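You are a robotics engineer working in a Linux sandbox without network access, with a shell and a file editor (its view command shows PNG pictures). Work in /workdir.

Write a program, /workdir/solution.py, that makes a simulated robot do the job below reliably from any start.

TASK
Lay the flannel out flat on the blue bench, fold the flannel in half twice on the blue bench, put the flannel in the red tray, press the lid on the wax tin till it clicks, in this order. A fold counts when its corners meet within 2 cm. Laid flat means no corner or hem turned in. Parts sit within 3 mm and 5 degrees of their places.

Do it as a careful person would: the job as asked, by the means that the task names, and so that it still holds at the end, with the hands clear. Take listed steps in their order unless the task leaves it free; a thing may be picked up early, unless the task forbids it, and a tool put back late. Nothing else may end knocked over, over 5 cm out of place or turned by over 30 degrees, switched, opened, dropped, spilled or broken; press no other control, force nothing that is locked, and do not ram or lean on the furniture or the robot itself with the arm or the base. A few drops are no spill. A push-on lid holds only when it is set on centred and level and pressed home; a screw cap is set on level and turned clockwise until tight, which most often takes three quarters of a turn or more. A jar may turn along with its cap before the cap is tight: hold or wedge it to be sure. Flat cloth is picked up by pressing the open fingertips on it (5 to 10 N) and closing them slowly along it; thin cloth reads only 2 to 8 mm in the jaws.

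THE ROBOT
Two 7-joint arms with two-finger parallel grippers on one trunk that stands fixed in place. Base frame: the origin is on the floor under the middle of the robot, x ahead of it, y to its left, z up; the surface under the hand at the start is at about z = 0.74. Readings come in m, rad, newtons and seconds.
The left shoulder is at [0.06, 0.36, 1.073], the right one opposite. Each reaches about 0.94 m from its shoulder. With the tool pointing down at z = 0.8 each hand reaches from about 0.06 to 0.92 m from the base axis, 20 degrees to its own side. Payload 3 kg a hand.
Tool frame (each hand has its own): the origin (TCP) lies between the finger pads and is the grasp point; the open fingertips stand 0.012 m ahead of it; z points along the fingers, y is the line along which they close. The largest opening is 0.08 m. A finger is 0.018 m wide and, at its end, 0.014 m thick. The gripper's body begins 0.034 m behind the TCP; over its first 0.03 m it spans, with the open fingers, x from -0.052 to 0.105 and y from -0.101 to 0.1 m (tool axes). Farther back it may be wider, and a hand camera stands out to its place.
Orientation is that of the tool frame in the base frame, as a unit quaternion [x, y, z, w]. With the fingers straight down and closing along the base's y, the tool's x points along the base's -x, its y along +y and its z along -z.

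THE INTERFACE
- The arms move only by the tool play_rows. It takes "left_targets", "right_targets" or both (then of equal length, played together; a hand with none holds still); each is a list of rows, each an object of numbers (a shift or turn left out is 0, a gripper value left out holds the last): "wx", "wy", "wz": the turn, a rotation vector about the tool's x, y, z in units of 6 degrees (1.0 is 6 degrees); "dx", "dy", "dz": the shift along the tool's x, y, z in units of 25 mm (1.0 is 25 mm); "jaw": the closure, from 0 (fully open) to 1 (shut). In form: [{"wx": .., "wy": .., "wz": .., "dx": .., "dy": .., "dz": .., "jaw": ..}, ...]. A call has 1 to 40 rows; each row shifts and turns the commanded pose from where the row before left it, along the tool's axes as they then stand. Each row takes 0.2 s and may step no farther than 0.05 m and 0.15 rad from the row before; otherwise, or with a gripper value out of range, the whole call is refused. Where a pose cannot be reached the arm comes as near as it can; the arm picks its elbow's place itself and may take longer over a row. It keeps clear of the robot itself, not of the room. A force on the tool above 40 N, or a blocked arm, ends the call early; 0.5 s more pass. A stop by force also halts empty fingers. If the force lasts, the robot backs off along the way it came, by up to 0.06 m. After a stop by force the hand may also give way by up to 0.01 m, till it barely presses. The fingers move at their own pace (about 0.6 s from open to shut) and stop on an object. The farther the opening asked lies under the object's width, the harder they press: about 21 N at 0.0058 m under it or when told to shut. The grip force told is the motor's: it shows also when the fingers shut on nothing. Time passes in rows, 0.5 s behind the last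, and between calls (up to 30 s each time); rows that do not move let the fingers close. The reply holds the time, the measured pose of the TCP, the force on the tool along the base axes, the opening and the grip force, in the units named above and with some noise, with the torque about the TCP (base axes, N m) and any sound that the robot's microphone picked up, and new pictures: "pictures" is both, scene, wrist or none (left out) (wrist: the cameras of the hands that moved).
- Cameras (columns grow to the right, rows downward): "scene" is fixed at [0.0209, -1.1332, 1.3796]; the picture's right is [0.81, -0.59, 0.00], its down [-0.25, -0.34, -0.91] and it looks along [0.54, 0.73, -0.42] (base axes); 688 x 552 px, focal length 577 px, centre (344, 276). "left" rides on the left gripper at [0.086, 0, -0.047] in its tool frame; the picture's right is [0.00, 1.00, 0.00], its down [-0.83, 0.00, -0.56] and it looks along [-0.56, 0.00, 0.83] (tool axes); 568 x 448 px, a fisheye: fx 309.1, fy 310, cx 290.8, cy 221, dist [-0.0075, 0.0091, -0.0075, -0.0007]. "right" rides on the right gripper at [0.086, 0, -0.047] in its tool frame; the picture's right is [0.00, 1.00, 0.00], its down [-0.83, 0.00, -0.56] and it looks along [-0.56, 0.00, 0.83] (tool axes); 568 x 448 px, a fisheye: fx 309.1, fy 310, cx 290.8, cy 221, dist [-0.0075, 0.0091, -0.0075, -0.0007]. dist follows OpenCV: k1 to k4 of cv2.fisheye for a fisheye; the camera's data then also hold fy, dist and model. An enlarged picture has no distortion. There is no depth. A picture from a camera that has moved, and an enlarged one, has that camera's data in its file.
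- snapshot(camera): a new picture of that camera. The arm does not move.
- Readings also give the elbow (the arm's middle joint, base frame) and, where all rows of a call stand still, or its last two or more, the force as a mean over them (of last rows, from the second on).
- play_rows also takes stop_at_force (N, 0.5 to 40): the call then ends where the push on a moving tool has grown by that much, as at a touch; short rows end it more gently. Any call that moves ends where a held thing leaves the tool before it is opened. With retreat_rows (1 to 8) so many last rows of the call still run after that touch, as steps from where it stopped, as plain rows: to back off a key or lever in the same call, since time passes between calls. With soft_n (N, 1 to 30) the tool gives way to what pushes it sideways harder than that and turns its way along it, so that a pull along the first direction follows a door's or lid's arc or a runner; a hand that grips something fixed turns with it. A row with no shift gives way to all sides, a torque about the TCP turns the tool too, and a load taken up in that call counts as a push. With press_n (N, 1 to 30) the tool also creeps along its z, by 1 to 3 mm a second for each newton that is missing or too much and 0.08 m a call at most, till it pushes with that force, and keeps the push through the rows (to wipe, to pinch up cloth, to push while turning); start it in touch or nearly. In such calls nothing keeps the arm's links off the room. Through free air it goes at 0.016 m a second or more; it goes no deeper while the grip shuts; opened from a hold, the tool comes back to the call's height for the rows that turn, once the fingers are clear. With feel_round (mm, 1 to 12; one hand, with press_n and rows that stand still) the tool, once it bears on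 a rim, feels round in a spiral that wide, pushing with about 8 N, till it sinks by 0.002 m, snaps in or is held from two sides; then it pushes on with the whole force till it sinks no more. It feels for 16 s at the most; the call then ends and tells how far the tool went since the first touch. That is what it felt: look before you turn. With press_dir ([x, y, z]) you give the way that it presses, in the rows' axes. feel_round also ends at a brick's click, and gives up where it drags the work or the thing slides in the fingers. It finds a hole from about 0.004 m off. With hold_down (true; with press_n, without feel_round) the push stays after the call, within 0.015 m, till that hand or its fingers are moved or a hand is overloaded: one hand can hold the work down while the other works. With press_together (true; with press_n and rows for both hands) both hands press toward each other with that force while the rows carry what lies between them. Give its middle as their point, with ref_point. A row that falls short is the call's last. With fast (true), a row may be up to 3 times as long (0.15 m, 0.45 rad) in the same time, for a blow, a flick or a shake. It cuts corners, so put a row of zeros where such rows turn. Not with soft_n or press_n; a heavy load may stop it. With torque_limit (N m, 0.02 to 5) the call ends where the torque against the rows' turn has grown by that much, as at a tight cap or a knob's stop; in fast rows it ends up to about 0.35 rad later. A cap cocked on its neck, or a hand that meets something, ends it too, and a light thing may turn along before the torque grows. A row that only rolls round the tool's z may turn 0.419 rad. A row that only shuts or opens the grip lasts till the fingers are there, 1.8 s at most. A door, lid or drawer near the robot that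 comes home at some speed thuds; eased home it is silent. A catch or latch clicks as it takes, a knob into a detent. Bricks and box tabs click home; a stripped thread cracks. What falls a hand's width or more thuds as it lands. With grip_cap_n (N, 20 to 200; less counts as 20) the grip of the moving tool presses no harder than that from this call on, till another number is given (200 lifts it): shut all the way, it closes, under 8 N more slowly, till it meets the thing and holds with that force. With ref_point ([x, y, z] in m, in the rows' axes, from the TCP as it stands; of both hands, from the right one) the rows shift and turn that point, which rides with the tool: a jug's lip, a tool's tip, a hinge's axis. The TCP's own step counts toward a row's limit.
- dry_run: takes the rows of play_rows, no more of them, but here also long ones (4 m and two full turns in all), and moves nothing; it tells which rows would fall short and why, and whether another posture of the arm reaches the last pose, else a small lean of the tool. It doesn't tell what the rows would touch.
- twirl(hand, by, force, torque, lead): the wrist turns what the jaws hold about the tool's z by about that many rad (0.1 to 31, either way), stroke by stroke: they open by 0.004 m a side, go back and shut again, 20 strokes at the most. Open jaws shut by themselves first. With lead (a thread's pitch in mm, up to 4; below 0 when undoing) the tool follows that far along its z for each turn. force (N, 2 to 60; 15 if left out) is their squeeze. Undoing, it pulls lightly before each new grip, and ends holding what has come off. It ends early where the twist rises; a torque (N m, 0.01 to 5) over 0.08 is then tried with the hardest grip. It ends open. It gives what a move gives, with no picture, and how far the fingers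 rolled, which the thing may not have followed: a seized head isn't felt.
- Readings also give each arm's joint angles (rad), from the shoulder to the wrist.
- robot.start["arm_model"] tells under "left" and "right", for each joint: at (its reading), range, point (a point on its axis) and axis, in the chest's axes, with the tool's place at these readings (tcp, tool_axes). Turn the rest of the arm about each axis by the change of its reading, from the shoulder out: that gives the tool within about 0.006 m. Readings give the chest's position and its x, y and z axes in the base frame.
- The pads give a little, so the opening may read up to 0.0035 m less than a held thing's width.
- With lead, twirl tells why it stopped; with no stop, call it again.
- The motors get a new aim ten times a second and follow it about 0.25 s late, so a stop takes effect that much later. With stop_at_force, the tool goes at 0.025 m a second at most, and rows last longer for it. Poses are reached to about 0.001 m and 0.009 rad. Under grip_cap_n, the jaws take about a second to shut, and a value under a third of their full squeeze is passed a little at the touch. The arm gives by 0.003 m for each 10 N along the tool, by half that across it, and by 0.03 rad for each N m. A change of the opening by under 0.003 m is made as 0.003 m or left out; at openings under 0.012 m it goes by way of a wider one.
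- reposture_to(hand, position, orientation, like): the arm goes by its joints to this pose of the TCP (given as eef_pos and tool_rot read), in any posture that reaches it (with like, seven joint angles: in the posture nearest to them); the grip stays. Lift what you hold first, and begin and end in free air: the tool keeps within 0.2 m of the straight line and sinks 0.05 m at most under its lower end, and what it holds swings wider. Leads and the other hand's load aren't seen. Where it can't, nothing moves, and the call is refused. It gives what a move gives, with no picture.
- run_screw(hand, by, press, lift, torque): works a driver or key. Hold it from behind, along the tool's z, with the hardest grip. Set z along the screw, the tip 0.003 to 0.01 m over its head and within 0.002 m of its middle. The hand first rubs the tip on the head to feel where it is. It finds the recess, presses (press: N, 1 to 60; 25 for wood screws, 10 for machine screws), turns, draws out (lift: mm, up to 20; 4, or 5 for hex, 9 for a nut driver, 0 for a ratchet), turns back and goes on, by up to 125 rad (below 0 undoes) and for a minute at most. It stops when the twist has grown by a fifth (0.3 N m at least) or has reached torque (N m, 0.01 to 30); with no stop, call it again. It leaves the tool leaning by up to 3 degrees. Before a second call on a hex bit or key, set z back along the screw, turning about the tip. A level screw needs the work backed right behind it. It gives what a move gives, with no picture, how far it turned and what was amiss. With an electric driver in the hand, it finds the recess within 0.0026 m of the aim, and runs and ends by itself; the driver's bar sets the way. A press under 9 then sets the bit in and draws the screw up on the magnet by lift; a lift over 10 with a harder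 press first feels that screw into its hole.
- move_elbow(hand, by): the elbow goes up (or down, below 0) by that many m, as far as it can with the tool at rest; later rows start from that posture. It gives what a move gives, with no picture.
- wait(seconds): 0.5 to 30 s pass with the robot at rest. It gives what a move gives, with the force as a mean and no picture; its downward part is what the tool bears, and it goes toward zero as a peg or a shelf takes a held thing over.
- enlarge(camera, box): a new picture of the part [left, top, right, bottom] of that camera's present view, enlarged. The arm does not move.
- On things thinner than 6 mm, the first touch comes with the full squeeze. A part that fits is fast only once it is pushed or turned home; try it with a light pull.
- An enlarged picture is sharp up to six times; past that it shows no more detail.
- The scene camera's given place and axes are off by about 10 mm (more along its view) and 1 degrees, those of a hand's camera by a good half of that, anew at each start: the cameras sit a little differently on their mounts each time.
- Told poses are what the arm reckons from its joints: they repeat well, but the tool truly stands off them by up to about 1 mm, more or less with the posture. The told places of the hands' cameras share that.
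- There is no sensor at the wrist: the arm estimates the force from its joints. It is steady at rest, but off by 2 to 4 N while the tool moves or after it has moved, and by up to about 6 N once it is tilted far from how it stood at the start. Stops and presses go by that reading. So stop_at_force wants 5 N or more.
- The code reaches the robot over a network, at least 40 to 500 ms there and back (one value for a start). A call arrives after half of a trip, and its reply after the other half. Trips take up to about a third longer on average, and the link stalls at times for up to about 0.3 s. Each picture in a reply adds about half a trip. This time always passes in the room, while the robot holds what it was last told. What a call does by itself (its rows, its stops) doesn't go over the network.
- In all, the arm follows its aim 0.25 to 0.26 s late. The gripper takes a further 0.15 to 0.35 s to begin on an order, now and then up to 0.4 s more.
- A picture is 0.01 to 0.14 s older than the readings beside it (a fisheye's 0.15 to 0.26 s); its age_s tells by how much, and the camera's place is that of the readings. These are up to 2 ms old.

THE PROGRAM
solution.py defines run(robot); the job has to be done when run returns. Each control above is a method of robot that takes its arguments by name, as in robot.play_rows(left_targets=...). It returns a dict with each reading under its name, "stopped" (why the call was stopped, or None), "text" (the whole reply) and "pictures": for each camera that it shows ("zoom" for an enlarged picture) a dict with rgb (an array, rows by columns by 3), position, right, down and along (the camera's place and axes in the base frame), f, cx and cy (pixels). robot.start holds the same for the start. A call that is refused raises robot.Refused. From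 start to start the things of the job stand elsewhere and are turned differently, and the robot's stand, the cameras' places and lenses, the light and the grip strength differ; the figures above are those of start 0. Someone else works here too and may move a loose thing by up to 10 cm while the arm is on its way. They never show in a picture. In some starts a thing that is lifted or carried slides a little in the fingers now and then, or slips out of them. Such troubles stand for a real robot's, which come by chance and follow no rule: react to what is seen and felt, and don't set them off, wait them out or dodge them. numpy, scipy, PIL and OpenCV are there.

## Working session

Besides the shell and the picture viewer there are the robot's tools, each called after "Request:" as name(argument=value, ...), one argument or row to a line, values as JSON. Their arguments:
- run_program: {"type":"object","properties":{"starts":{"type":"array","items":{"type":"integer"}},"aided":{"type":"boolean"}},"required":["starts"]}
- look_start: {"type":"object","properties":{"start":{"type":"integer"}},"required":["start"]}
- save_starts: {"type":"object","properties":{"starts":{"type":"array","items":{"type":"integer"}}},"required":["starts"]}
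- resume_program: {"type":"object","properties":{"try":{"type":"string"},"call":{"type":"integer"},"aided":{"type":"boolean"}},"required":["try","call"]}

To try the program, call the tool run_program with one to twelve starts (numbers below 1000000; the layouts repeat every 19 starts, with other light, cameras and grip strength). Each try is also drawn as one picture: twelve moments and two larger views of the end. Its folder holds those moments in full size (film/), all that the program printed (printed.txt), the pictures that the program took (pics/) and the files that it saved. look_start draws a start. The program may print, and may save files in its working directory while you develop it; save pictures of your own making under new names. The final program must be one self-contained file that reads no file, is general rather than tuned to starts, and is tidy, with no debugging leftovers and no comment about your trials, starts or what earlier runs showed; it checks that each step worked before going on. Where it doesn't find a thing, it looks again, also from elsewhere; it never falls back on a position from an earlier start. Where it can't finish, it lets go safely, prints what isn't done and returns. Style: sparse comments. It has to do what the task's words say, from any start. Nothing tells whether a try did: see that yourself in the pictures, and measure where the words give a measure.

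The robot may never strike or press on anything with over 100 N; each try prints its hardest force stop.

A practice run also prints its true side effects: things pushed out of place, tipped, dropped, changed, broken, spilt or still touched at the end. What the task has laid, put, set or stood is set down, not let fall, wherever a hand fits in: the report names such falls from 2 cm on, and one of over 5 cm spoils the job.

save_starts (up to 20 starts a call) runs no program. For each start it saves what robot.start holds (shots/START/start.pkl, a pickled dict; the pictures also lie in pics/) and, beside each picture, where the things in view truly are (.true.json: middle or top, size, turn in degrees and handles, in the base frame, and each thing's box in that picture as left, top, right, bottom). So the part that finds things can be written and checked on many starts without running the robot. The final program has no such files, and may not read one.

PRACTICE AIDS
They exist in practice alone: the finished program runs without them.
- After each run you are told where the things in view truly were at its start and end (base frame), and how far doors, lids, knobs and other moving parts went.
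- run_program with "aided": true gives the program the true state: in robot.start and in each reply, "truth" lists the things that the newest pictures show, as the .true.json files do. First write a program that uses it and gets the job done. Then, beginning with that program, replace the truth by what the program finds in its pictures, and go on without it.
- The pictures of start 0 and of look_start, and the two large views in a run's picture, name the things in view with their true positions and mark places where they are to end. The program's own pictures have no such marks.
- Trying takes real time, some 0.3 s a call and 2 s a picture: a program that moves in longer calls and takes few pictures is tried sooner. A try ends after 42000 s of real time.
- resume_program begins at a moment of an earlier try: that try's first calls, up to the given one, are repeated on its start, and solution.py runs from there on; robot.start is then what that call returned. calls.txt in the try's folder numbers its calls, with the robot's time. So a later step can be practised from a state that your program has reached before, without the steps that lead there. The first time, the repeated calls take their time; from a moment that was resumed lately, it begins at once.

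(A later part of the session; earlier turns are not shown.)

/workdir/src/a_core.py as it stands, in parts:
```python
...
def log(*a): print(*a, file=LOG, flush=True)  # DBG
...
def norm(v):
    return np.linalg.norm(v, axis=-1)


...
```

```bash
cd /workdir; for d in runs/065_*; do echo "== $d"; grep -E "^(STAGE|HOLD fold|HOLD stow|ARCH|LAYERS|FIRST|CREASE|MISHAP|GO ON)" $d/log.txt | grep -v "STAGE -1" | cut -c1-130; done
```

```text
== runs/065_start118
STAGE 0 call 139 area 1.01
HOLD fold 0 [ 0.4592 -0.0812] 1.7329354876719947 to [ 0.492 -0.078] 4
MISHAP a pinch has missed
STAGE 0 call 170 area 1.02
HOLD fold 0 [ 0.4564 -0.0768] 0.9256724486331791 to [ 0.468 -0.078] 4
STAGE 1 call 187 area 0.51
HOLD fold 1 [ 0.4043 -0.0814] -85.66646490875691 to [ 0.46  -0.026] 0
FIRST 0.004 0.0025
ARCH 0.07 0.007 0.0047
LAYERS left 0.004 0.0047 0.0025
STAGE 2 call 215 area 0.25
HOLD stow [ 0.4818 -0.0133] 9.023263059668693 0 6
CREASE 0.0047 0.005 0.0025
STAGE 3 call 237 area 0.26
== runs/065_start127
GO ON stopped in row 2 (right hand): the arm was blocked (hand on the other arm); the commanded pose is now the measured one
GO ON stopped in row 1 (left hand): the arm was blocked (arm near the other arm); the commanded pose is now the measured one
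GO ON stopped in row 1 (left hand): the arm was blocked (arm near the other arm); the commanded pose is now the measured one
MISHAP stopped in row 1 (left hand): the arm was blocked (arm near the other arm); the commanded pose is now the measured one
STAGE 0 call 115 area 1.02
HOLD fold 0 [ 0.6279 -0.2034] 12.136451409134253 to [ 0.584 -0.178] 0
STAGE 1 call 130 area 0.51
HOLD fold 1 [ 0.521  -0.1795] -89.29561404714366 to [ 0.608 -0.13 ] 0
FIRST 0.0036 0.0029
ARCH 0.07 0.007 0.005
LAYERS left 0.0036 0.005 0.0029
STAGE 2 call 155 area 0.26
HOLD stow [ 0.6314 -0.1159] 7.765780010335504 0 6
CREASE 0.0043 0.0061 0.0029
STAGE 3 call 176 area 0.26
MISHAP a pinch has missed
STAGE 0 call 260 area 1.01
HOLD fold 0 [ 0.6199 -0.1857] 13.897374762463016 to [ 0.584 -0.182] 0
STAGE 1 call 274 area 0.51
HOLD fold 1 [ 0.5211 -0.1802] -90.16586222494485 to [ 0.608 -0.13 ] 0
FIRST 0.0036 0.0032
ARCH 0.055 0.007 0.0047
LAYERS left 0.0036 0.0047 0.0032
STAGE 2 call 299 area 0.26
== runs/065_start129
STAGE 0 call 64 area 1.00
HOLD fold 0 [ 0.5522 -0.1199] 5.412766758035843 to [ 0.526 -0.118] 4
STAGE 1 call 78 area 0.51
HOLD fold 1 [ 0.4677 -0.1255] -85.60100821470583 to [ 0.51 -0.03] 0
FIRST 0.0042 0.0026
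MISHAP the crease is wedged in the jaws
STAGE 0 call 139 area 1.02
HOLD fold 0 [ 0.5516 -0.1151] 1.8411590752288873 to [ 0.526 -0.118] 4
STAGE 1 call 153 area 0.51
HOLD fold 1 [ 0.4655 -0.1201] -86.36410011589327 to [ 0.51 -0.03] 0
FIRST 0.0032 0.0026
ARCH 0.07 0.007 0.0045
LAYERS left 0.003 0.0045 0.0026
STAGE 2 call 178 area 0.25
HOLD stow [ 0.5341 -0.0202] 5.835017531501364 0 6
CREASE 0.005 0.0054 0.0026
STAGE 3 call 198 area 0.26
== runs/065_start132
STAGE 0 call 106 area 1.00
HOLD fold 0 [ 0.5448 -0.055 ] 19.67635632306414 to [ 0.436 -0.014] 0
STAGE 1 call 122 area 0.50
HOLD fold 1 [ 0.3715 -0.014 ] -91.27902636387586 to [ 0.472 -0.002] -4
FIRST 0.0036 0.0027
ARCH 0.07 0.007 0.0078
LAYERS left 0.0036 0.0072 0.0027
STAGE 0 call 185 area 1.01
HOLD fold 0 [ 0.5297 -0.037 ] 19.55974415751797 to [ 0.436 -0.014] 0
STAGE 1 call 201 area 0.51
HOLD fold 1 [ 0.3731 -0.0155] -90.9038404592646 to [ 0.468 -0.002] 0
FIRST 0.0034 0.0025
ARCH 0.055 0.007 0.0047
LAYERS left 0.0034 0.0047 0.0025
STAGE 0 call 288 area 1.01
HOLD fold 0 [ 0.6314 -0.0355] -5.266583653533701 to [ 0.548 -0.018] 0
STAGE 1 call 304 area 0.51
HOLD fold 1 [ 0.4851 -0.0171] -90.39465131972023 to [ 0.472 -0.002] -4
FIRST 0.0036 0.0027
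ARCH 0.07 0.007 0.0046
LAYERS left 0.0036 0.0046 0.0027
STAGE 2 call 331 area 0.25
== runs/065_start135
MISHAP no room to spread the flannel
STAGE 0 call 90 area 1.02
HOLD fold 0 [ 0.5125 -0.0882] -0.7340463106883703 to [ 0.488 -0.09 ] 0
STAGE 1 call 105 area 0.51
HOLD fold 1 [ 0.4253 -0.0896] -90.6020138236729 to [ 0.508 -0.03 ] 0
FIRST 0.0037 0.0027
ARCH 0.055 0.007 0.0088
LAYERS left 0.0037 0.0044 0.0027
STAGE 2 call 128 area 0.25
HOLD stow [ 0.5283 -0.0206] 5.201980138847688 0 6
CREASE 0.0048 0.0058 0.0027
STAGE 3 call 149 area 0.26
== runs/065_start136
STAGE 0 call 85 area 0.97
HOLD fold 0 [ 0.6187 -0.1542] 13.407980516057393 to [ 0.586 -0.142] 0
STAGE 0 call 118 area 1.01
HOLD fold 0 [ 0.6263 -0.1591] 12.491782009600144 to [ 0.586 -0.142] 0
STAGE 1 call 132 area 0.51
HOLD fold 1 [ 0.5238 -0.1427] -90.8806520713618 to [ 0.606 -0.082] 0
FIRST 0.0031 0.0026
ARCH 0.07 0.007 0.0047
LAYERS left 0.0031 0.0047 0.0026
STAGE 2 call 157 area 0.25
HOLD stow [ 0.6292 -0.071 ] 9.695854009067887 0 6
CREASE 0.0045 0.0054 0.0026
STAGE 3 call 177 area 0.26
== runs/065_start139
STAGE 0 call 92 area 0.99
HOLD fold 0 [ 0.5507 -0.0673] -1.8299986432697324 to [ 0.544 -0.074] 4
STAGE 1 call 107 area 0.50
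HOLD fold 1 [ 0.484  -0.0731] -88.24863855090025 to [ 0.56  -0.034] 0
FIRST 0.0042 0.0026
ARCH 0.055 0.007 0.0042
LAYERS left 0.0045 0.0045 0.0026
STAGE 0 call 193 area 0.98
HOLD fold 0 [ 0.5455 -0.0601] 90.01054936222408 to [ 0.536 -0.078] 0
STAGE 1 call 209 area 0.51
HOLD fold 1 [ 0.4729 -0.0808] -90.21856125681302 to [ 0.56  -0.034] 0
FIRST 0.0038 0.0026
ARCH 0.07 0.007 0.0038
LAYERS left 0.0038 0.0038 0.0026
== runs/065_start141
STAGE 0 call 67 area 0.98
HOLD fold 0 [ 0.5914 -0.1251] 5.951695138595994 to [ 0.57  -0.114] 4
STAGE 1 call 82 area 0.51
HOLD fold 1 [ 0.508  -0.1208] -86.20544185410753 to [ 0.558 -0.034] 0
MISHAP the flannel has moved
STAGE 1 call 86 area 0.50
HOLD fold 1 [ 0.5074 -0.1205] -86.40576562075663 to [ 0.558 -0.034] 0
FIRST 0.004 0.0026
ARCH 0.055 0.007 0.0044
LAYERS left 0.004 0.0044 0.0026
STAGE 2 call 112 area 0.25
HOLD stow [ 0.5766 -0.0208] 7.371201442883006 0 6
CREASE 0.0042 0.0044 0.0026
== runs/065_start142
STAGE 0 call 81 area 1.01
HOLD fold 0 [ 0.5616 -0.1117] -1.4496067512424986 to [ 0.56  -0.102] 4
STAGE 1 call 97 area 0.51
HOLD fold 1 [ 0.4994 -0.1076] -85.79945168387817 to [ 0.56 -0.03] 0
FIRST 0.0036 0.0027
ARCH 0.055 0.007 0.0049
LAYERS left 0.0035 0.0049 0.0027
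STAGE 2 call 121 area 0.25
HOLD stow [ 0.5742 -0.024 ] 1.5741121112115195 0 6
CREASE 0.0062 0.0064 0.0027
STAGE 3 call 141 area 0.26
MISHAP a hand has lost the flannel
STAGE 0 call 243 area 1.02
HOLD fold 0 [ 0.5797 -0.1021] 0.3504200563290283 to [ 0.56  -0.102] 4
STAGE 1 call 259 area 0.51
HOLD fold 1 [ 0.5011 -0.1069] -86.59185366554664 to [ 0.56 -0.03] 0
FIRST 0.0032 0.0028
ARCH 0.07 0.007 0.0046
LAYERS left 0.0032 0.0046 0.0028
STAGE 2 call 283 area 0.25
HOLD stow [ 0.5829 -0.017 ] 7.499927418792737 0 6
CREASE 0.0048 0.0043 0.0028
STAGE 3 call 303 area 0.26
== runs/065_start145
STAGE 0 call 59 area 1.00
HOLD fold 0 [ 0.581  -0.1007] 11.142686620419198 to [ 0.572 -0.114] 4
STAGE 0 call 212 area 1.00
HOLD fold 0 [ 0.578  -0.0852] 6.217726268863743 to [ 0.572 -0.114] 4
STAGE 0 call 246 area 1.01
HOLD fold 0 [ 0.5844 -0.0867] 1.663729224496194 to [ 0.572 -0.114] 4
STAGE 1 call 260 area 0.51
HOLD fold 1 [ 0.5118 -0.1185] -86.43302513482983 to [ 0.56 -0.03] 0
FIRST 0.0035 0.0026
ARCH 0.055 0.007 0.0023
LAYERS left 0.0035 0.0023 0.0026
MISHAP the lower layer has stayed behind
== runs/065_start149
GO ON stopped in row 1 (left hand): the arm was blocked (forearm on the other arm); the commanded pose is now the measured one
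GO ON stopped in row 1 (left hand): the arm was blocked (forearm on the other arm); the commanded pose is now the measured one
GO ON stopped in row 1 (left hand): the arm was blocked (forearm on the other arm); the commanded pose is now the measured one
MISHAP stopped in row 1 (left hand): the arm was blocked (forearm on the other arm); the commanded pose is now the measured one
MISHAP a pinch has missed
STAGE 0 call 183 area 1.01
HOLD fold 0 [ 0.5098 -0.1453] 1.6541998180077258 to [ 0.51 -0.15] 4
STAGE 1 call 197 area 0.51
HOLD fold 1 [ 0.448  -0.1556] -85.8783378640855 to [ 0.514 -0.082] 0
FIRST 0.0033 0.0027
ARCH 0.07 0.007 0.0024
LAYERS left 0.0034 0.0023 0.0027
MISHAP the lower layer has stayed behind
MISHAP a pinch has missed
== runs/065_start93
STAGE 0 call 87 area 1.02
HOLD fold 0 [ 0.4852 -0.0518] -1.061360606159468 to [ 0.488 -0.054] 4
STAGE 1 call 103 area 0.51
HOLD fold 1 [ 0.4244 -0.0556] -86.22373334290769 to [ 0.468 -0.002] 0
FIRST 0.004 0.0025
ARCH 0.07 0.007 0.0047
LAYERS left 0.004 0.0047 0.0025
STAGE 2 call 128 area 0.26
HOLD stow [0.4878 0.0107] 8.168951395258432 0 6
CREASE 0.0043 0.0061 0.0025
STAGE 3 call 149 area 0.26
STAGE 0 call 254 area 1.01
HOLD fold 0 [ 0.4843 -0.0508] -2.8335162011873933 to [ 0.488 -0.054] 4
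STAGE 1 call 270 area 0.51
HOLD fold 1 [ 0.429  -0.0607] -84.3932597555758 to [ 0.468 -0.002] 0
FIRST 0.0038 0.0025
MISHAP the crease is wedged in the jaws
```

```bash
cd /workdir; cat > dev/gp.py <<'E'
import sys,glob,re,ast,numpy as np
for d in sorted(glob.glob(f'runs/{sys.argv[1]}*')):
    last=None;prev=None;out=[]
    for l in open(d+'/log.txt'):
        if l.startswith('    TRUE'):
            last=np.array(ast.literal_eval(l[9:l.index(']]')+2]))
        m=re.match(r'HOLD (fold \d|stow|\w+)',l)
        if m: prev=m.group(1)
        if l.startswith('MISHAP'): prev=None
        m=re.match(r'STAGE (-?\d) call (\d+)',l)
        if m and prev in('fold 0','fold 1','stow') and last is not None:
            D=np.linalg.norm(last[:,None]-last[None],axis=2)
            if prev=='fold 0':
                g=np.sort(D+np.eye(4),1)[:,0].max()
            else: g=D.max()
            out.append(f"{prev}->{m.group(1)}@{m.group(2)} {g*1e3:.0f}")
            prev=None
    print(d[9:],' | '.join(out))
E
python3 dev/gp.py 065; grep -n "force" runs/065_start93/log.txt | cut -c1-260 | head -40
```

```text
start118 fold 0->1@187 4 | fold 1->2@215 16 | stow->3@237 11
start127 fold 0->1@130 7 | fold 1->2@155 13 | stow->3@176 11 | fold 0->1@274 5 | fold 1->2@299 15
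start129 fold 0->1@78 24 | fold 0->1@153 4 | fold 1->2@178 18 | stow->3@198 12
start132 fold 0->1@122 7 | fold 1->-1@150 139 | fold 0->1@201 9 | fold 1->-1@226 26 | fold 0->1@304 9 | fold 1->2@331 14
start135 fold 0->1@105 3 | fold 1->2@128 20 | stow->3@149 6
start136 fold 0->-1@99 26 | fold 0->1@132 13 | fold 1->2@157 18 | stow->3@177 15
start139 fold 0->1@107 19 | fold 1->-1@134 25 | fold 0->1@209 7 | fold 1->-1@235 51
start141 fold 0->1@82 23 | fold 1->2@112 24 | stow->-1@132 37
start142 fold 0->1@97 18 | fold 1->2@121 16 | stow->3@141 10 | fold 0->1@259 11 | fold 1->2@283 63 | stow->3@303 9
start145 fold 0->-1@73 24 | fold 0->-1@226 27 | fold 0->1@260 6
start149 fold 0->1@197 9
start93 fold 0->1@103 5 | fold 1->2@128 10 | stow->3@149 10 | fold 0->1@270 31
23:#9 play_rows t=22.1 real=40.1 stop=stopped in row 3 (right hand): the force on the tool changed by as much as was asked; the commanded pose now lies on the row's line, as far along as t l:[ 0.3173 -0.0394  0.7559 -0.1146 -0.0005] F[-0.8, 0.5, 2.5] w0.045 g0
39:#19 play_rows t=42.4 real=68.9 stop=stopped in row 17 (right hand): the force on the tool changed by as much as was asked; the commanded pose now lies on the row's line, as far along as  l:[  0.5492   0.0774   1.1238 -68.6515  -0.0346] F[0.4, -3.5, 2.0] w0.
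70:#34 play_rows t=77.1 real=27.7 stop=stopped in row 8 (right hand): the force on the tool changed by as much as was asked; the commanded pose now lies on the row's line, as far along as t l:[  0.5483   0.0319   1.124  -54.6156   0.0492] F[-0.2, -2.2, 1.1] w0
91:#44 play_rows t=98.8 real=22.6 stop=stopped in row 3 (left hand): the force on the tool changed by as much as was asked; the commanded pose now lies on the row's line, as far along as th l:[  0.5036   0.0493   0.7549 -92.6758  -0.0829] F[-1.3, 0.6, 4.4] w0.
101:#50 play_rows t=111.2 real=19.6 stop=stopped in row 4 (left hand): the force on the tool changed by as much as was asked; the commanded pose now lies on the row's line, as far along as th l:[  0.5498   0.0204   1.1242 -87.731    0.2446] F[0.9, -2.7, 2.2] w
132:#67 play_rows t=152.8 real=23.4 stop=stopped in row 3 (right hand): the force on the tool passed its limit at 40 N (the readings are from after the stop); the commanded pose is now the me l:[   0.5983   -0.1625    0.7538 -177.0202    0.3525] F[1.6, 0.5, 4.
134:#68 play_rows t=154.2 real=18.4 stop=stopped in row 3 (right hand): the force on the tool passed its limit at 40 N (the readings are from after the stop); the commanded pose is now the me l:[   0.5985   -0.1629    0.754  -177.0205    0.238 ] F[-0.4, 0.5, 2
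138:#70 play_rows t=157.4 real=20.1 stop=stopped in row 3 (right hand): the force on the tool passed its limit at 40 N (the readings are from after the stop); the commanded pose is now the me l:[   0.5991   -0.164     0.7541 -177.0205    0.238 ] F[0.6, 0.5, 2.
139:#71 play_rows t=158.8 real=17.8 stop=stopped in row 3 (right hand): the force on the tool passed its limit at 40 N (the readings are from after the stop); the commanded pose is now the me l:[   0.5994   -0.1645    0.7542 -176.9057    0.3528] F[0.6, -0.2, 2
145:#76 play_rows t=171.3 real=16.1 stop=stopped in row 3 (right hand): the force on the tool changed by as much as was asked; the commanded pose now lies on the row's line, as far along as t l:[  0.5511   0.0286   1.1254 -93.2408  -0.162 ] F[0.0, -2.1, 1.2] w
255:#133 play_rows t=297.2 real=26.2 stop=stopped in row 3 (right hand): the force on the tool changed by as much as was asked; the commanded pose now lies on the row's line, as far along as t l:[  0.4782   0.0756   0.756  -81.5535  -0.0291] F[-0.9, -0.6, 2.1]
298:#153 play_rows t=338.5 real=28.7 stop=stopped in row 3 (left hand): the force on the tool changed by as much as was asked; the commanded pose now lies on the row's line, as far along as th l:[  0.3782   0.3329   0.7609 -30.3795  -0.2212] F[-0.8, 1.6, 8.0] 
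308:#159 play_rows t=354.3 real=17.4 stop=stopped in row 4 (right hand): the force on the tool changed by as much as was asked; the commanded pose now lies on the row's line, as far along as t l:[  0.5489  -0.0119   1.1245 -77.8206   0.1784] F[1.1, -1.9, 1.7] 
333:#172 play_rows t=388.7 real=31.0 stop=stopped in row 2 (right hand): the force on the tool passed its limit at 40 N (the readings are from after the stop); the commanded pose is now the me l:[   0.4459    0.0979    0.7541 -128.9203    0.0046] F[-0.5, 1.2, 
336:#174 play_rows t=390.7 real=11.1 stop=stopped in row 1 (right hand): the force on the tool passed its limit at 40 N (the readings are from after the stop); the commanded pose is now the me l:[   0.4462    0.0976    0.7541 -128.92      0.0586] F[0.3, 0.2, 1
338:#175 play_rows t=392.4 real=25.8 stop=stopped in row 3 (right hand): the force on the tool passed its limit at 40 N (the readings are from after the stop); the commanded pose is now the me l:[   0.4462    0.0978    0.754  -128.9198   -0.0448] F[0.0, 1.2, 1
341:#177 play_rows t=394.5 real=12.9 stop=stopped in row 1 (right hand): the force on the tool passed its limit at 40 N (the readings are from after the stop); the commanded pose is now the me l:[   0.4462    0.0976    0.754  -128.9197   -0.1483] F[0.6, 0.0, 2
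344:#179 play_rows t=397.7 real=23.9 stop=stopped in row 3 (right hand): the force on the tool passed its limit at 40 N (the readings are from after the stop); the commanded pose is now the me l:[   0.4458    0.0972    0.7542 -128.9198   -0.0448] F[1.6, -0.7, 
355:#184 play_rows t=410.1 real=24.4 stop=stopped in row 3 (right hand): the force on the tool passed its limit at 40 N (the readings are from after the stop); the commanded pose is now the me l:[   0.4462    0.0973    0.7542 -128.9198   -0.0448] F[0.1, -0.5, 
361:#188 play_rows t=421.5 real=17.4 stop=stopped in row 3 (right hand): the force on the tool changed by as much as was asked; the commanded pose now lies on the row's line, as far along as t l:[  0.5484   0.0143   1.1245 -88.0548   0.1675] F[0.7, -3.3, 2.5] 
371:#194 play_rows t=434.8 real=25.6 stop=stopped in row 3 (right hand): the force on the tool passed its limit at 40 N (the readings are from after the stop); the commanded pose is now the me l:[  0.3913   0.0583   0.7551 -88.2172   0.0823] F[0.7, -0.4, 2.7] 
393:#205 play_rows t=457.8 real=21.9 stop=stopped in row 3 (right hand): the force on the tool passed its limit at 40 N (the readings are from after the stop); the commanded pose is now the me l:[   0.5831   -0.1518    0.754  -173.0041    0.2428] F[-0.3, 0.2, 
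396:#207 play_rows t=460.6 real=19.7 stop=stopped in row 1 (right hand): the force on the tool passed its limit at 40 N (the readings are from after the stop); the commanded pose is now the me l:[   0.5833   -0.1521    0.754  -173.0039    0.3572] F[-0.1, 0.0, 
403:#212 play_rows t=473.6 real=18.1 stop=stopped in row 4 (left hand): the force on the tool changed by as much as was asked; the commanded pose now lies on the row's line, as far along as th l:[  0.5494   0.0255   1.1254 -90.8095   0.2402] F[-0.7, -2.6, 2.2]
445:#233 play_rows t=527.9 real=147.2 stop=stopped in row 7 (right hand): the force on the tool passed its limit at 40 N (the readings are from after the stop); the commanded pose is now the me l:[   0.6097   -0.182     0.7541 -178.3957    0.1162] F[0.2, -0.2,
447:#234 play_rows t=529.6 real=28.5 stop=stopped in row 3 (right hand): the force on the tool passed its limit at 40 N (the readings are from after the stop); the commanded pose is now the me l:[   0.61     -0.1823    0.7541 -178.3957    0.1162] F[-0.3, 0.2, 
448:#235 play_rows t=531.3 real=26.1 stop=stopped in row 3 (right hand): the force on the tool passed its limit at 40 N (the readings are from after the stop); the commanded pose is now the me l:[   0.6105   -0.1827    0.7541 -178.3957    0.1162] F[-1.6, 0.0, 
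451:#237 play_rows t=533.8 real=17.2 stop=stopped in row 3 (right hand): the force on the tool passed its limit at 40 N (the readings are from after the stop); the commanded pose is now the me l:[   0.6107   -0.183     0.7542 -178.3957    0.1162] F[0.0, 1.4, 4
455:#239 play_rows t=535.8 real=12.1 stop=stopped in row 1 (right hand): the force on the tool passed its limit at 40 N (the readings are from after the stop); the commanded pose is now the me l:[   0.6108   -0.1831    0.7541 -178.3957    0.1162] F[0.7, 0.8, 4
461:#243 play_rows t=542.4 real=18.1 stop=stopped in row 3 (right hand): the force on the tool changed by as much as was asked; the commanded pose now lies on the row's line, as far along as t l:[  0.5508   0.0281   1.125  -92.269    0.0858] F[0.4, -3.1, 1.0] 
469:#248 play_rows t=554.9 real=15.5 stop=stopped in row 2 (right hand): the force on the tool changed by as much as was asked; the commanded pose now lies on the row's line, as far along as t l:[  0.5534   0.071    0.7549 -91.7827   0.162 ] F[0.6, -0.3, 2.2] 
```

```bash
cd /workdir; sed -n 296,390p src/e_job.py
```

```text
            if not arms.move({free: arms.above(free, HOVER + 0.05)}, {free: pose(aside, LOOK, easy_yaw(free, aside))})['stopped']:
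                arms.move({hand: arms.above(hand, HANG - 0.1)}, {hand: pose(start, HANG, yaw)}, rest=2)
                if norm(arms.place(hand)[:2] - start) < 0.06:
                    arms.move({hand: pose(end + 0.02 * unit(start - end), TOUCH + 0.04, yaw)},
                              {hand: pose(end, TOUCH + 0.015, yaw)}, step=0.035)
                if not self.holding() or arms.place(hand)[2] < TOUCH + 0.045:
                    return
            arms.part()
        if arms.place(hand)[0] < self.bench.edge + 0.08:
            raise GiveUp('the arms are blocked')

    def let_go(self):
        """Sets down what the hands still hold."""
        arms = self.arms
        if self.holding() and self.lifted:
            self.lay_aside()
        high = [h for h in self.holding() if arms.place(h)[2] > TOUCH + 0.02]
        if high:
            arms.move({h: np.r_[arms.place(h)[:2], TOUCH + 0.012, arms.pose(h)[3], 0] for h in high}, stop_at_force=12)
        if min(map(arms.width, HANDS)) < PINCH - 0.005:
            arms.jaws(HANDS, PINCH)

    # Spreading

    def fresh(self, spot):
        return all(norm(spot - miss) > 0.018 for miss in self.missed[-6:])

    def holds(self, cloth):
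        """Holds as (kind, whether it was held last, grasp, other grasp), the best first."""
        found = [(merit - 1, RIM, a, b) for merit, a, b in rim_holds(cloth)]
        if cloth.area > 0.25 * CLOTH ** 2:
            found += [(merit, HEM, a, b) for merit, a, b in hem_holds(cloth)]
            found += [(merit, WHOLE_HEM, a, b) for merit, a, b in whole_hem_holds(cloth)]
        ranked = []
        for merit, kind, a, b in found:
            # The edge that was held last may be a fold; hems run from the point that hung lowest.
            away = 0.2
            if self.last_line is not None:
                first, second = self.last_line
                away = max(abs(cross(grasp[0] - first, unit(second - first))) for grasp in (a, b))
            again = away < 0.06
            repeat = self.may_repeat and kind == WHOLE_HEM and cloth.area > 0.88 * CLOTH ** 2
            if self.fresh(a[0]) and self.fresh(b[0]) and (repeat or not again):
                # Close to a shoulder, the arm presses unsteadily.
                cramped = min(norm(grasp[0] - shoulder[:2]) for grasp in (a, b) for shoulder in SHOULDER.values()) < 0.38
                ranked.append((merit - 0.25 * again - 0.2 * cramped + 0.4 * away * (kind != WHOLE_HEM), kind, again, a, b))
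        return [hold[1:] for hold in sorted(ranked, key=lambda hold: -hold[0])]

    def lifting(self, pair):
        return [pair.at(TOUCH + 0.06), pair.at(TOUCH + 0.12)] + pair.sweep(pair.but(**LEVEL), TOUCH + 0.12, SPREAD_HEIGHT)

    def choose_hold(self, cloth):
        """The best pair to pinch with that the arms can take, its kind and whether it was held last."""
        tried = []
        for kind, again, a, b in self.holds(cloth):
            pair = self.bench.fitting(cloth, a, b)
            if pair is None or len(tried) > 12 or any(pair.like(other) for other in tried):
                continue
            if self.arms.can(*self.approach(pair), *self.lifting(self.narrowed(pair))):
                log('HOLD', ('rim', 'hem', 'whole')[kind], 'again' * bool(again), a, b, pair.turn, pair.span, pair.yaws, 'h %.0f/%.0f' % tuple(1e3 * cloth.height_near(g[0]) for g in (a, b)))  # DBG
                return pair, kind, again
            tried.append(pair)
        return None, None, False

    def shake_out(self, cloth):
        """Lifts the flannel with one hand, so that it falls open, and lays it down anew."""
        grasps = [grasp for _, grasp in sorted(rim_grasps(cloth), key=lambda found: -found[0]) if self.fresh(grasp[0])]
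        for spot, closing in grasps:
            for hand in sorted(HANDS, key=lambda h: -spare_reach(h, spot, TOUCH)):
                yaws = [wrap(bearing(closing) - 90 + 70 * SIDE[h], 180) - 70 * SIDE[h] if h == hand else -90 * SIDE[h] for h in HANDS]
                pair = Pair(spot - [0, SIDE[hand] * 0.14], 0, 0.28, yaws)
                if spare_reach(hand, spot, TOUCH) > 0 and self.bench.fingers_fit(pair.at(0)[hand]) and pair.clear():
                    self.draw(cloth, pair)  # DBG
                    log('HOLD shake', hand)  # DBG
                    self.pinch(pair, cloth, [hand])
                    self.stuck, self.lifted = False, True
                    return self.let_go()
        raise GiveUp('the flannel is out of reach')

    def plan_wipe(self, corners):
        """The hand that wipes the first corner out along a hem, and the pairs at which it begins and ends."""
        for way, wiper in product((1, -1), HANDS):
            out, inward = unit(corners[0] - corners[way]), unit(corners[-way] - corners[0])
            first, last = (Pair.of(*(pose(corners[0] + 0.016 * inward - out * (back if h == wiper else 0.24), 0, 0) for h in HANDS))
                           .but(yaws=[-90, 90]) for back in (0.05, -0.012))
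            spots = [p[:2] for pair in (first, last) for p in pair.at(0).values()]
            if (abs(first.turn) < 115 and self.bench.in_reach(last.at(TOUCH)) and self.bench.grid.read(self.bench.finger_room, spots).min() > 0.017
                    and self.arms.can(*self.cell.route(first, HOVER), first.at(TOUCH), last.at(TOUCH))):
                return wiper, first, last
        return None

    def wipe(self, cloth, wiper, first, last):
        """Holds the flannel down with one hand and slides the other's shut fingertips over a corner."""
        arms = self.arms
        self.draw(cloth, first)  # DBG
```

```bash
cd /workdir; ls runs/065_start142; grep -nE "TRUE|^STAGE|^STATE" runs/065_start142/log.txt | tail -22 | cut -c1-230; sed -n 125,146p runs/065_start93/log.txt | sed 's/stop=stopped in row \(.\) (\(.*\) hand): the force on the tool \(......\).*l:\[/STOP \1 \2 \3 l:[/' | cut -c1-330
```

```text
cal.pkl
calls.txt
d01_006.png
d02_021.png
d03_040.png
d04_061.png
d05_082.png
d06_098.png
d07_123.png
d08_141.png
d09_142.png
d10_164.png
d11_179.png
d12_195.png
d13_214.png
d14_235.png
d15_244.png
d16_260.png
d17_285.png
d18_303.png
d19_303.png
film.png
log.txt
printed.txt
solution.py
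454:    TRUE [[0.745, -0.268, 0.741], [0.745, 0.066, 0.742], [0.411, 0.065, 0.744], [0.422, -0.255, 0.751]] 1.0 0.751
465:    TRUE [[0.745, -0.268, 0.741], [0.744, 0.065, 0.742], [0.411, 0.063, 0.745], [0.416, -0.27, 0.75]] 1.0 0.75
470:STAGE 0 call 243 area 1.02
473:STATE 15 call 244 area 1.02 [(98, 2.0, 0.37, (330, 328)), (97, 2.2, 0.27, (327, 328)), (90, 1.5, 0.01, (329, 330)), (86, 1.6, 0.23, (330, 330))]
476:    TRUE [[0.745, -0.268, 0.741], [0.744, 0.065, 0.742], [0.411, 0.063, 0.745], [0.416, -0.27, 0.75]] 1.0 0.75
493:    TRUE [[0.426, -0.279, 0.741], [0.407, 0.057, 0.741], [0.404, 0.055, 0.746], [0.428, -0.277, 0.752]] 0.51 0.752
499:STAGE 1 call 259 area 0.51
502:STATE 16 call 260 area 0.51 [(103, 1.3, 0.17, (334, 163)), (93, 1.6, 0.2, (163, 332)), (86, 2.7, 0.22, (332, 165)), (88, 2.4, 0.22, (165, 334))]
505:    TRUE [[0.426, -0.279, 0.741], [0.407, 0.057, 0.741], [0.404, 0.055, 0.746], [0.428, -0.277, 0.752]] 0.51 0.752
517:    TRUE [[0.463, -0.257, 0.741], [0.448, 0.038, 0.741], [0.445, 0.037, 0.745], [0.464, -0.254, 0.752]] 0.41 0.827
535:    TRUE [[0.432, -0.114, 0.741], [0.43, -0.115, 0.743], [0.43, -0.117, 0.747], [0.471, -0.069, 0.741]] 0.26 0.763
541:STAGE 2 call 283 area 0.25
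543:    TRUE [[0.432, -0.114, 0.741], [0.43, -0.115, 0.743], [0.43, -0.117, 0.747], [0.471, -0.069, 0.741]] 0.26 0.763
546:STATE 17 call 285 area 0.25 [(89, 2.0, 0.24, (164, 164)), (103, 2.4, 0.21, (164, 152)), (103, 2.7, 0.56, False), (87, 1.8, 0.21, (163, 164))]
549:    TRUE [[0.432, -0.114, 0.741], [0.43, -0.115, 0.743], [0.43, -0.117, 0.747], [0.471, -0.069, 0.741]] 0.26 0.763
561:    TRUE [[0.432, -0.112, 0.741], [0.429, -0.113, 0.743], [0.43, -0.115, 0.748], [0.472, -0.07, 0.742]] 0.25 0.761
568:    TRUE [[0.394, 0.153, 0.769], [0.391, 0.157, 0.768], [0.385, 0.152, 0.775], [0.42, 0.182, 0.795]] 0.06 0.947
576:    TRUE [[0.448, 0.149, 0.747], [0.444, 0.154, 0.747], [0.448, 0.15, 0.753], [0.452, 0.153, 0.745]] 0.27 0.758
582:STAGE 3 call 303 area 0.26
583:STATE 18 call 303 area 0.26 [(99, 2.9, 0.31, (162, 167)), (92, 2.7, 0.17, (168, 157)), (94, 2.4, 0.2, (156, 166)), (91, 2.7, 0.12, (165, 161))]
584:STAGE -1 call 303 area 0.26
585:STATE 19 call 303 area 0.26 [(99, 2.9, 0.31, (162, 167)), (92, 2.7, 0.17, (168, 157)), (94, 2.4, 0.2, (156, 166)), (91, 2.7, 0.12, (165, 161))]
#63 dry 26 every row is in reach
HOLD whole  (array([ 0.3483, -0.189 ]), array([-0.1108,  0.9938])) (array([ 0.5978, -0.1619]), array([-0.0541,  0.9985])) -83.79972055858124 0.25089703902128263 [-93.0982  90.1633] h 6/3
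STATE 4 call 63 area 1.01 [(92, 1.4, 0.2, (327, 334)), (84, 1.5, 0.22, (332, 315)), (129, 0.9, 0.5, False), (123, 0.9, 0.35, False), (83, 0.9, 0.19, (316, 326))]
#64 play_rows t=148.2 real=12.2 stop=None l:[   0.5977   -0.1622    0.8391 -177.1358    0.1145] F[0.8, 2.0, 1.1] w0.0454 g0.1 r:[ 0.3483 -0.1889  0.8393  6.4229 -0.2161] F[0.3, 0.2, 0.1] w0.0452 g0.0 [ 0.4  1.   0.5  1.3 -0.5  1.  -2.1] [ 0.  -0.1  0.5  2.9  0.1  0.3  0.3]
    TRUE [[0.642, -0.197, 0.741], [0.31, -0.228, 0.741], [0.279, 0.102, 0.749], [0.593, 0.113, 0.741]] 0.99 0.756
#65 play_rows t=149.7 real=4.0 stop=None l:[   0.5985   -0.1619    0.767  -176.5633    0.    ] F[-0.5, -0.2, 2.3] w0.0454 g0.1 r:[ 0.3481 -0.1885  0.7658  6.6515  0.33  ] F[-1.0, 0.7, 0.1] w0.0452 g0.1
#66 play_rows t=150.9 real=10.8 stop=None l:[   0.5977   -0.162     0.7548 -177.0212    0.1175] F[0.8, 0.0, 2.3] w0.0454 g0.1 r:[ 0.3487 -0.1896  0.7545  5.9596 -0.1263] F[0.0, -0.4, 0.6] w0.0452 g0.0
#67 play_rows t=152.8 real=23.4 STOP 3 right passed l:[   0.5983   -0.1625    0.7538 -177.0202    0.3525] F[1.6, 0.5, 4.5] w0.0445 g0.1 r:[ 0.3485 -0.1892  0.7543  5.9592 -0.1025] F[-0.7, 1.9, 0.3] w0.0452 g0.1
    TORQUE [-0.19, 0.14, -0.12] [-0.25, -0.1, -0.08]
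#68 play_rows t=154.2 real=18.4 STOP 3 right passed l:[   0.5985   -0.1629    0.754  -177.0205    0.238 ] F[-0.4, 0.5, 2.4] w0.0445 g0.0 r:[ 0.3485 -0.1895  0.7533  5.9592 -0.1084] F[1.0, -0.6, 3.6] w0.0452 g0.1
    TORQUE [-0.17, -0.07, -0.07] [0.0, 0.04, -0.1]
#69 play_rows t=155.5 real=13.6 stop=None l:[   0.599    -0.1631    0.7538 -176.9057    0.3528] F[-1.7, 1.1, 7.1] w0.0445 g0.1 r:[ 0.3487 -0.1893  0.7537  5.845   0.0117] F[1.6, 0.1, 0.4] w0.0452 g0.0
    TORQUE [-0.18, -0.09, -0.03] [-0.1, 0.18, -0.12]
#70 play_rows t=157.4 real=20.1 STOP 3 right passed l:[   0.5991   -0.164     0.7541 -177.0205    0.238 ] F[0.6, 0.5, 2.7] w0.0445 g0.1 r:[ 0.3492 -0.1885  0.7536  5.9592 -0.1025] F[1.0, 0.8, -0.3] w0.0452 g0.1
#71 play_rows t=158.8 real=17.8 STOP 3 right passed l:[   0.5994   -0.1645    0.7542 -176.9057    0.3528] F[0.6, -0.2, 2.0] w0.0445 g0.0 r:[ 0.3491 -0.1886  0.754   5.845   0.0117] F[-0.2, 0.5, -0.2] w0.0452 g0.1
#72 play_rows t=160.1 real=16.3 stop=None l:[   0.5996   -0.1651    0.7537 -177.0198    0.3555] F[-0.1, 0.0, 5.4] w0.0445 g0.1 r:[ 0.3493 -0.1884  0.7532  5.8452  0.1261] F[-5.7, -5.2, 33.1] w0.0452 g0.4
    TORQUE [0.18, 0.05, 0.02] [-0.16, 0.05, -0.11]
#73 play_rows t=165.3 real=74.8 stop=None l:[   0.5999   -0.1651    0.7538 -177.0198    0.3555] F[-0.3, 1.4, 3.0] w0.0025 g21.3 r:[ 0.3493 -0.1888  0.7537  5.8451  0.1202] F[-0.1, -0.3, 0.6] w0.0023 g20.8
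#74 play_rows t=166.1 real=11.2 stop=None l:[   0.597    -0.1604    0.7776 -176.907     0.2259] F[-0.3, 1.2, 0.7] w0.0025 g20.9 r:[ 0.3497 -0.1889  0.7776  6.3088  0.0063] F[0.1, 0.5, 1.4] w0.0023 g20.9
#75 play_rows t=169.9 real=47.7 stop=None l:[  0.5519   0.0238   1.1248 -93.0787  -0.0788] F[0.7, -0.2, 1.9] w0.0025 g21.2 r:[ 0.5499 -0.2239  1.1246 90.4049  0.    ] F[-0.1, -1.3, -1.2] w0.0023 g21.6
#76 play_rows t=171.3 real=16.1 STOP 3 right change l:[  0.5511   0.0286   1.1254 -93.2408  -0.162 ] F[0.0, -2.1, 1.2] w0.0025 g21.3 r:[ 0.5491 -0.2292  1.1247 90.3242  0.    ] F[2.0, 3.1, -0.3] w0.0023 g21.1
TAUT 0.2578077578351745 2.6 was 0.24970219795776757
```

```bash
cd /workdir; cat src/c_find.py
```

```text
# ---------------------------------------------------------------- finding things

def around(image, radius, n=16):
    """The image's values on a circle round each cell."""
    size = image.shape[::-1]
    return np.array([cv2.warpAffine(image, np.float32([[1, 0, -u], [0, 1, -v]]), size, borderMode=cv2.BORDER_REPLICATE)
                     for u, v in radius * heading(np.arange(n) * 360 / n)])


def best_cell(score, grid, seen, radius):
    score = np.where(shrink(seen, radius / grid.step), blur(score, 0.8), -1)
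    _, best, _, cell = cv2.minMaxLoc(score)
    return grid.at(cell), best


def spot_lid(view, grid, z):
    """The place of the lid's pale ring on the level z, and how well it shows."""
    light, seen = grid.warp(view, z, np.log(view.rgb[..., 0].astype(np.float32) + 20))
    inner, ring, outer = (around(light, (LID_RING + d) / grid.step) for d in (-0.006, 0, 0.0055))
    return best_cell(np.sort(ring - np.maximum(inner, outer), 0)[3:9].mean(0), grid, seen, 0.012)


def spot_tin(view, grid, z):
    """The place of the amber wax on the level z, and how well it shows."""
    yellow, seen = grid.warp(view, z, tones(view, 0.6)[0])
    yellow = np.clip(yellow, -0.05, 0.25)
    inner, outer = (around(yellow, (TIN_RADIUS + d) / grid.step) for d in (-0.007, 0.006))
    step = np.minimum(inner, np.minimum(inner.min(0), yellow) + 0.05) - outer
    return best_cell(np.sort(step, 0)[3:9].mean(0), grid, seen, 0.025)


def tray_evidence(views, grid):
    """Positive where the views show red on the level of the tray's rim, negative where they show the bench."""
    red, blue = np.zeros((2,) + grid.shape, np.float32)
    for view in views:
        yellowness, redness = tones(view, 0.7)
        r, g, b = cv2.split(view.rgb.astype(np.float32))
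        masks = (redness > 0.12) & (g - b < 0.3 * (r - g)) & (r > 40), (yellowness < -0.03) & (redness < 0.02) & (b > 45)
        *masks, seen = grid.warp(view, BENCH + TRAY_RIM, *np.float32(masks), lowest=view.above_fingers)
        red, blue = np.maximum(red, masks[0] * seen), np.maximum(blue, masks[1] * seen)
    return red * (1 - blue) - 0.5 * blue


def find_tray(evidence, grid):
    """The square that takes in most evidence: middle, turn and the share of it seen red."""
    side = round(TRAY_SIZE / grid.step) | 1

    def fit(turn):
        square = cv2.warpAffine(np.pad(np.ones((side, side), np.float32), side // 4),
                                cv2.getRotationMatrix2D((side // 2 + side // 4,) * 2, turn, 1), (side + side // 4 * 2,) * 2)
        _, best, _, cell = cv2.minMaxLoc(cv2.filter2D(evidence, -1, square, borderType=cv2.BORDER_CONSTANT))
        return best / side ** 2 - 2e-5 * abs(turn), tuple(grid.at(cell)), turn

    turn = max(map(fit, range(-42, 46, 6)))[2]
    share, middle, turn = max(map(fit, range(turn - 3, turn + 4)))
    log('TRAY %.2f' % share, np.array(middle), turn)  # DBG
    return np.array(middle), turn, share


def near_edge(*looks):
    """The x of the bench's near edge: the straight border that shows in the same place in every look."""
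    grid = Grid([0.15, -0.6], [0.55, 0.3], 0.002)
    profiles = []
    for views in looks:
        steps = []
        for view in views:
            light, seen = grid.warp(view, BENCH, np.log(view.rgb.astype(np.float32) + 15))
            step = np.zeros(grid.shape)
            step[2:-2] = np.abs(light[4:] - light[:-4]).mean(2)
            steps.append(np.ma.array(step, mask=~shrink(seen, 3)))
        steps = np.ma.concatenate(steps, 1)
        profiles.append(np.where(steps.count(1) > 100, np.ma.median(steps, 1).filled(0), 0))
    profile = np.min(profiles, 0)
    strong = np.flatnonzero((profile > 0.6 * profile.max()) & (profile == maximum_filter1d(profile, 9)))
    log('EDGE', profile.max(), np.max(np.where(abs(np.arange(len(profile)) - strong[-1]) > 8, profile, 0)))  # DBG
    return grid.low[0] + strong[-1] * grid.step + 0.008


def cloth_share(view):
    """For each pixel, how far it is flannel: 0.5 on the outline."""
    yellow, red = tones(view, 0.6)
    sure = largest((yellow > 0.33) & (red < 0.2))
    n, labels = cv2.connectedComponents(shrink((yellow > 0.14) & (red < 0.2), 1).astype(np.uint8), connectivity=4)
    core = (np.bincount(labels[sure], minlength=n) > 30)[labels] & (labels > 0)
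    if core.sum() < 50:
        return np.zeros(yellow.shape, np.float32)
    _, g, b = cv2.split(blur(view.rgb, 0.6))
    inner, near = shrink(core, 1), grow(core, 4)
    high, low = (local_mean(g - b, mask, 4) for mask in (inner, ~near))
    return np.maximum(np.clip((g - b - low) / np.maximum(high - low, 15), 0, 1) * near, inner).astype(np.float32)


def outline(mask, grid):
    """The mask's outer border as points 1 mm apart, anticlockwise seen from above."""
    found = cv2.findContours(mask.astype(np.uint8), cv2.RETR_EXTERNAL, cv2.CHAIN_APPROX_NONE)[0]
    p = gaussian_filter1d(grid.at(max(found, key=len)[:, 0]), 1.0, axis=0, mode='wrap')
    if cross(p, np.roll(p, -1, 0)).sum() < 0:
        p = p[::-1]
    p = np.vstack([p, p[:1]])
    s = np.r_[0, np.cumsum(norm(np.diff(p, axis=0)))]
    t = np.arange(0, s[-1], 0.001)
    return np.c_[np.interp(t, s, p[:, 0]), np.interp(t, s, p[:, 1])]


class Tip:
    """A convex point of an outline; arms run back and ahead from it."""

    def __init__(self, line, index):
        n = len(line)
        back, ahead = (fit_line(line[(index + way * np.arange(3, 20)) % n]) for way in (-1, 1))
        self.index = index
        self.arms = {-1: back[1], 1: ahead[1]}
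        self.angle = np.degrees(np.arccos(np.clip(back[1] @ ahead[1], -1, 1)))
        self.point = meet(back, ahead) if 40 < self.angle < 140 else line[index]
        self.blunt = norm(line[(index + np.arange(-4, 5)) % n] - self.point).min()
        self.wavy = max(back[2], ahead[2])
        self.square = 78 < self.angle < 106 and self.blunt < 0.003 and self.wavy < 0.00045


class Cloth:
    """The flannel's footprint: what all the views that cover a spot show as flannel."""

    def __init__(self, views, z, tin=None):
        self.z, self.views = z, views
        self.shares = shares = [cloth_share(v) for v in views]
        spots = np.vstack([v.hit(np.argwhere(s > 0.5)[::23, ::-1], z)[:, :2] for v, s in zip(views, shares)])
        spots = spots[norm(spots - [0.6, -0.1]) < 0.8]
        self.area, self.whole = 0.0, False
        if len(spots) < 20:
            return
        self.grid = Grid(spots.min(0) - 0.03, spots.max(0) + 0.03, 0.001)
        share, covered = np.ones(self.grid.shape, np.float32), np.zeros(self.grid.shape, bool)
        for view, s in zip(views, shares):
            s, seen = self.grid.warp(view, z, s, lowest=view.above_fingers)
            share = np.where(seen, np.minimum(share, s), share)
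            covered |= seen
        if tin is not None:
            # The wax has the flannel's colour.
            tops = [tin + (tin - v.place[:2]) * (BENCH + TIN_HEIGHT - z) / (v.place[2] - BENCH - TIN_HEIGHT) for v in views]
            share[np.max([to_segment(self.grid.xy, tin, top) for top in tops], 0) < TIN_RADIUS + 0.002] = 0
        self.mask = largest((share > 0.5) & covered)
        self.area = self.mask.sum() * 1e-6
        if self.area < 0.003:
            return
        self.whole = not (grow(self.mask, 2) & ~covered).any()
        self.middle = self.grid.xy[self.mask].mean(0)
        self.depth = cv2.distanceTransform(self.mask.astype(np.uint8), cv2.DIST_L2, 3) * 0.001
        self.line = line = outline(self.mask, self.grid)
        a, b = line - np.roll(line, 9, 0), np.roll(line, -9, 0) - line
        self.along = unit(a + b)
        self.bend = gaussian_filter1d(np.arctan2(cross(a, b), (a * b).sum(1)), 1.0, mode='wrap')
        peaks = (self.bend > 0.6) & (self.bend == maximum_filter1d(self.bend, 13, mode='wrap'))
        self.tips = [Tip(line, i) for i in np.flatnonzero(peaks)]

    @cached_property
    def heights(self):
        """For each point of the outline, the height at which the textures of two views agree best."""
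        grid = Grid(self.grid.low, self.grid.xy[-1, -1], 0.0015)
        lights = [np.log(v.rgb[..., :2].sum(2, dtype=np.float32) + 20) for v in self.views]
        levels, likeness = np.arange(0, 0.05, 0.00125), []
        for z in levels:
            maps = [v.sample(light, grid.xy, BENCH + z) for v, light in zip(self.views, lights)]
            a, b = (np.clip(blur(m, 0.6) - blur(m, 3), -0.02, 0.02) for m in maps)
            likeness.append(blur(a * b, 4) / np.sqrt(blur(a * a, 4) * blur(b * b, 4) + 1e-12))
        return np.minimum(grid.read(levels[np.argmax(likeness, 0)], self.line), 0.03)

    def height_near(self, spot):
        away = norm(self.line - spot)
        return self.heights[away < away.min() + 0.025].mean()

    def ridge(self):
        """How many times stronger than the weave a hem or a pleat shows well inside the outline."""
        strengths = []
        for view in self.views:
            light, _ = self.grid.warp(view, self.z, np.log(view.rgb[..., :2].sum(2, dtype=np.float32) + 20))
            fine, coarse = (local_mean(light, self.depth > 0.006, sigma) for sigma in (1.5, 5))
            detail = np.sort(abs(fine - coarse)[self.depth > 0.01])
            strengths.append(detail[-100] / max(np.median(detail), 0.0053))
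        return max(strengths)

    def still_there(self, views, margin):
        """Whether newer views still show flannel all over the footprint."""
        for view in views:
            yellow, seen = self.grid.warp(view, self.z, tones(view, 1.0)[0], lowest=view.above_fingers)
            bare = (self.depth > margin) & seen & (yellow < 0)
            bare.sum() > 50 and log('BARE', bare.sum())  # DBG
            if bare.sum() > 800:
                return False
        return True

    def hem(self, tip, way):
        """How many mm the outline runs on from a tip without a sharp turn."""
        ahead = (tip.index + way * np.arange(14, 380)) % len(self.line)
        heads = self.along[ahead] * way
        so_far = unit(self.line[ahead] - tip.point)
        off = (heads * so_far).sum(1) < np.cos(np.radians(32))
        off[:-8] &= off[8:]
        return 14 + (int(np.argmax(off)) if off.any() else len(off))

    def under(self, p):
        """How far inside the outline both open fingertips come down."""
        return self.grid.read(self.depth, fingertips(p)).min()

    def quad(self):
        """The corners of the four straight sides that fit the outline best, and how far it strays from them."""
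        box = cv2.boxPoints(cv2.minAreaRect((self.line * 1000).astype(np.float32))).astype(float) / 1000
        corners = box if cross(box[1] - box[0], box[2] - box[1]) > 0 else box[::-1]
        for _ in range(2):
            away = np.array([to_segment(self.line, a, b) for a, b in zip(corners, np.roll(corners, -1, 0))])
            plain = norm(self.line[:, None] - corners).min(1) > 0.012
            sides = [self.line[plain & (away.argmin(0) == k)] for k in range(4)]
            if min(map(len, sides)) < 20:
                return corners, 1.0
            lines = [fit_line(side) for side in sides]
            corners = np.array([meet(lines[k - 1], lines[k]) for k in range(4)])
        away = np.array([to_segment(self.line, a, b) for a, b in zip(corners, np.roll(corners, -1, 0))])
        return corners, away.min(0).max()

    def curl(self, corner):
        """How far the cloth's corner falls short of where its hems point, and how high it stands."""
        k = norm(self.line - corner).argmin()
        hems = [fit_line(self.line[(k + way * np.arange(24, 65)) % len(self.line)]) for way in (-1, 1)]
        point, out = meet(*hems), -unit(hems[0][1] + hems[1][1])
        grid = Grid(corner - 0.03, corner + 0.03, 0.0005)
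        slants, reaches = [], []
        for view, share in zip(self.views, self.shares):
            share, seen = grid.warp(view, self.z, share, lowest=view.above_fingers)
            if seen.all() and share.max() > 0.5:
                slants.append((point - view.place[:2]) @ out / (view.place[2] - self.z))
                reaches.append(((grid.xy - point) @ out)[largest(share > 0.5)].max())
        if len(slants) < 2 or np.ptp(slants) < 0.3:
            return norm(self.line - point).min(), 0.0
        height, reach = np.polyfit(slants, reaches, 1)
        return -reach, height


def fingertips(p):
    return p[:2] + np.outer([-1, 1], (PINCH / 2 + 0.003) * heading(p[3] + 90))


def fit_ring(view, image, rough, z, radius, edge):
    """The circle (x, y, radius) of a bright ring, or of a bright disc's edge, on the level z, or None."""
    rays = heading(np.arange(0, 360, 5.0))
    radii = radius + np.arange(-0.005, 0.005, 0.0001)
    circle = np.r_[rough, radius]
    for _ in range(2):
        spots = circle[:2] + radii[:, None] * rays[:, None]
        profile = view.sample(image, spots, z)
        strength = gaussian_filter1d(-profile if edge else profile, 5, axis=1, order=int(edge), mode='nearest')
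        rim = spots[np.arange(len(rays)), strength.argmax(1)]
        circle = least_squares(lambda c: (norm(rim - c[:2]) - c[2]) / 0.0002, circle, loss='cauchy', x_scale=0.001).x
    scatter = np.median(abs(norm(rim - circle[:2]) - circle[2]))
    log('RING', circle, scatter.round(5))  # DBG
    return circle if scatter < 0.0005 and abs(circle[2] - radius) < 0.003 else None


def fit_lid(view, rough, z):
    return fit_ring(view, view.rgb[..., 0].astype(np.float32), rough, z, LID_RING, False)


def find_lid(view, near, z, within=0.11):
    rough, score = spot_lid(view, Grid(near - within, near + within, 0.001), z)
    return fit_lid(view, rough, z) if score > 0.06 else None


def find_tin(view, near, z, within=0.11):
    rough, score = spot_tin(view, Grid(near - within, near + within, 0.001), z)
    return fit_ring(view, tones(view, 0.6)[0], rough, z, TIN_RADIUS - 0.001, True) if score > 0.15 else None
```

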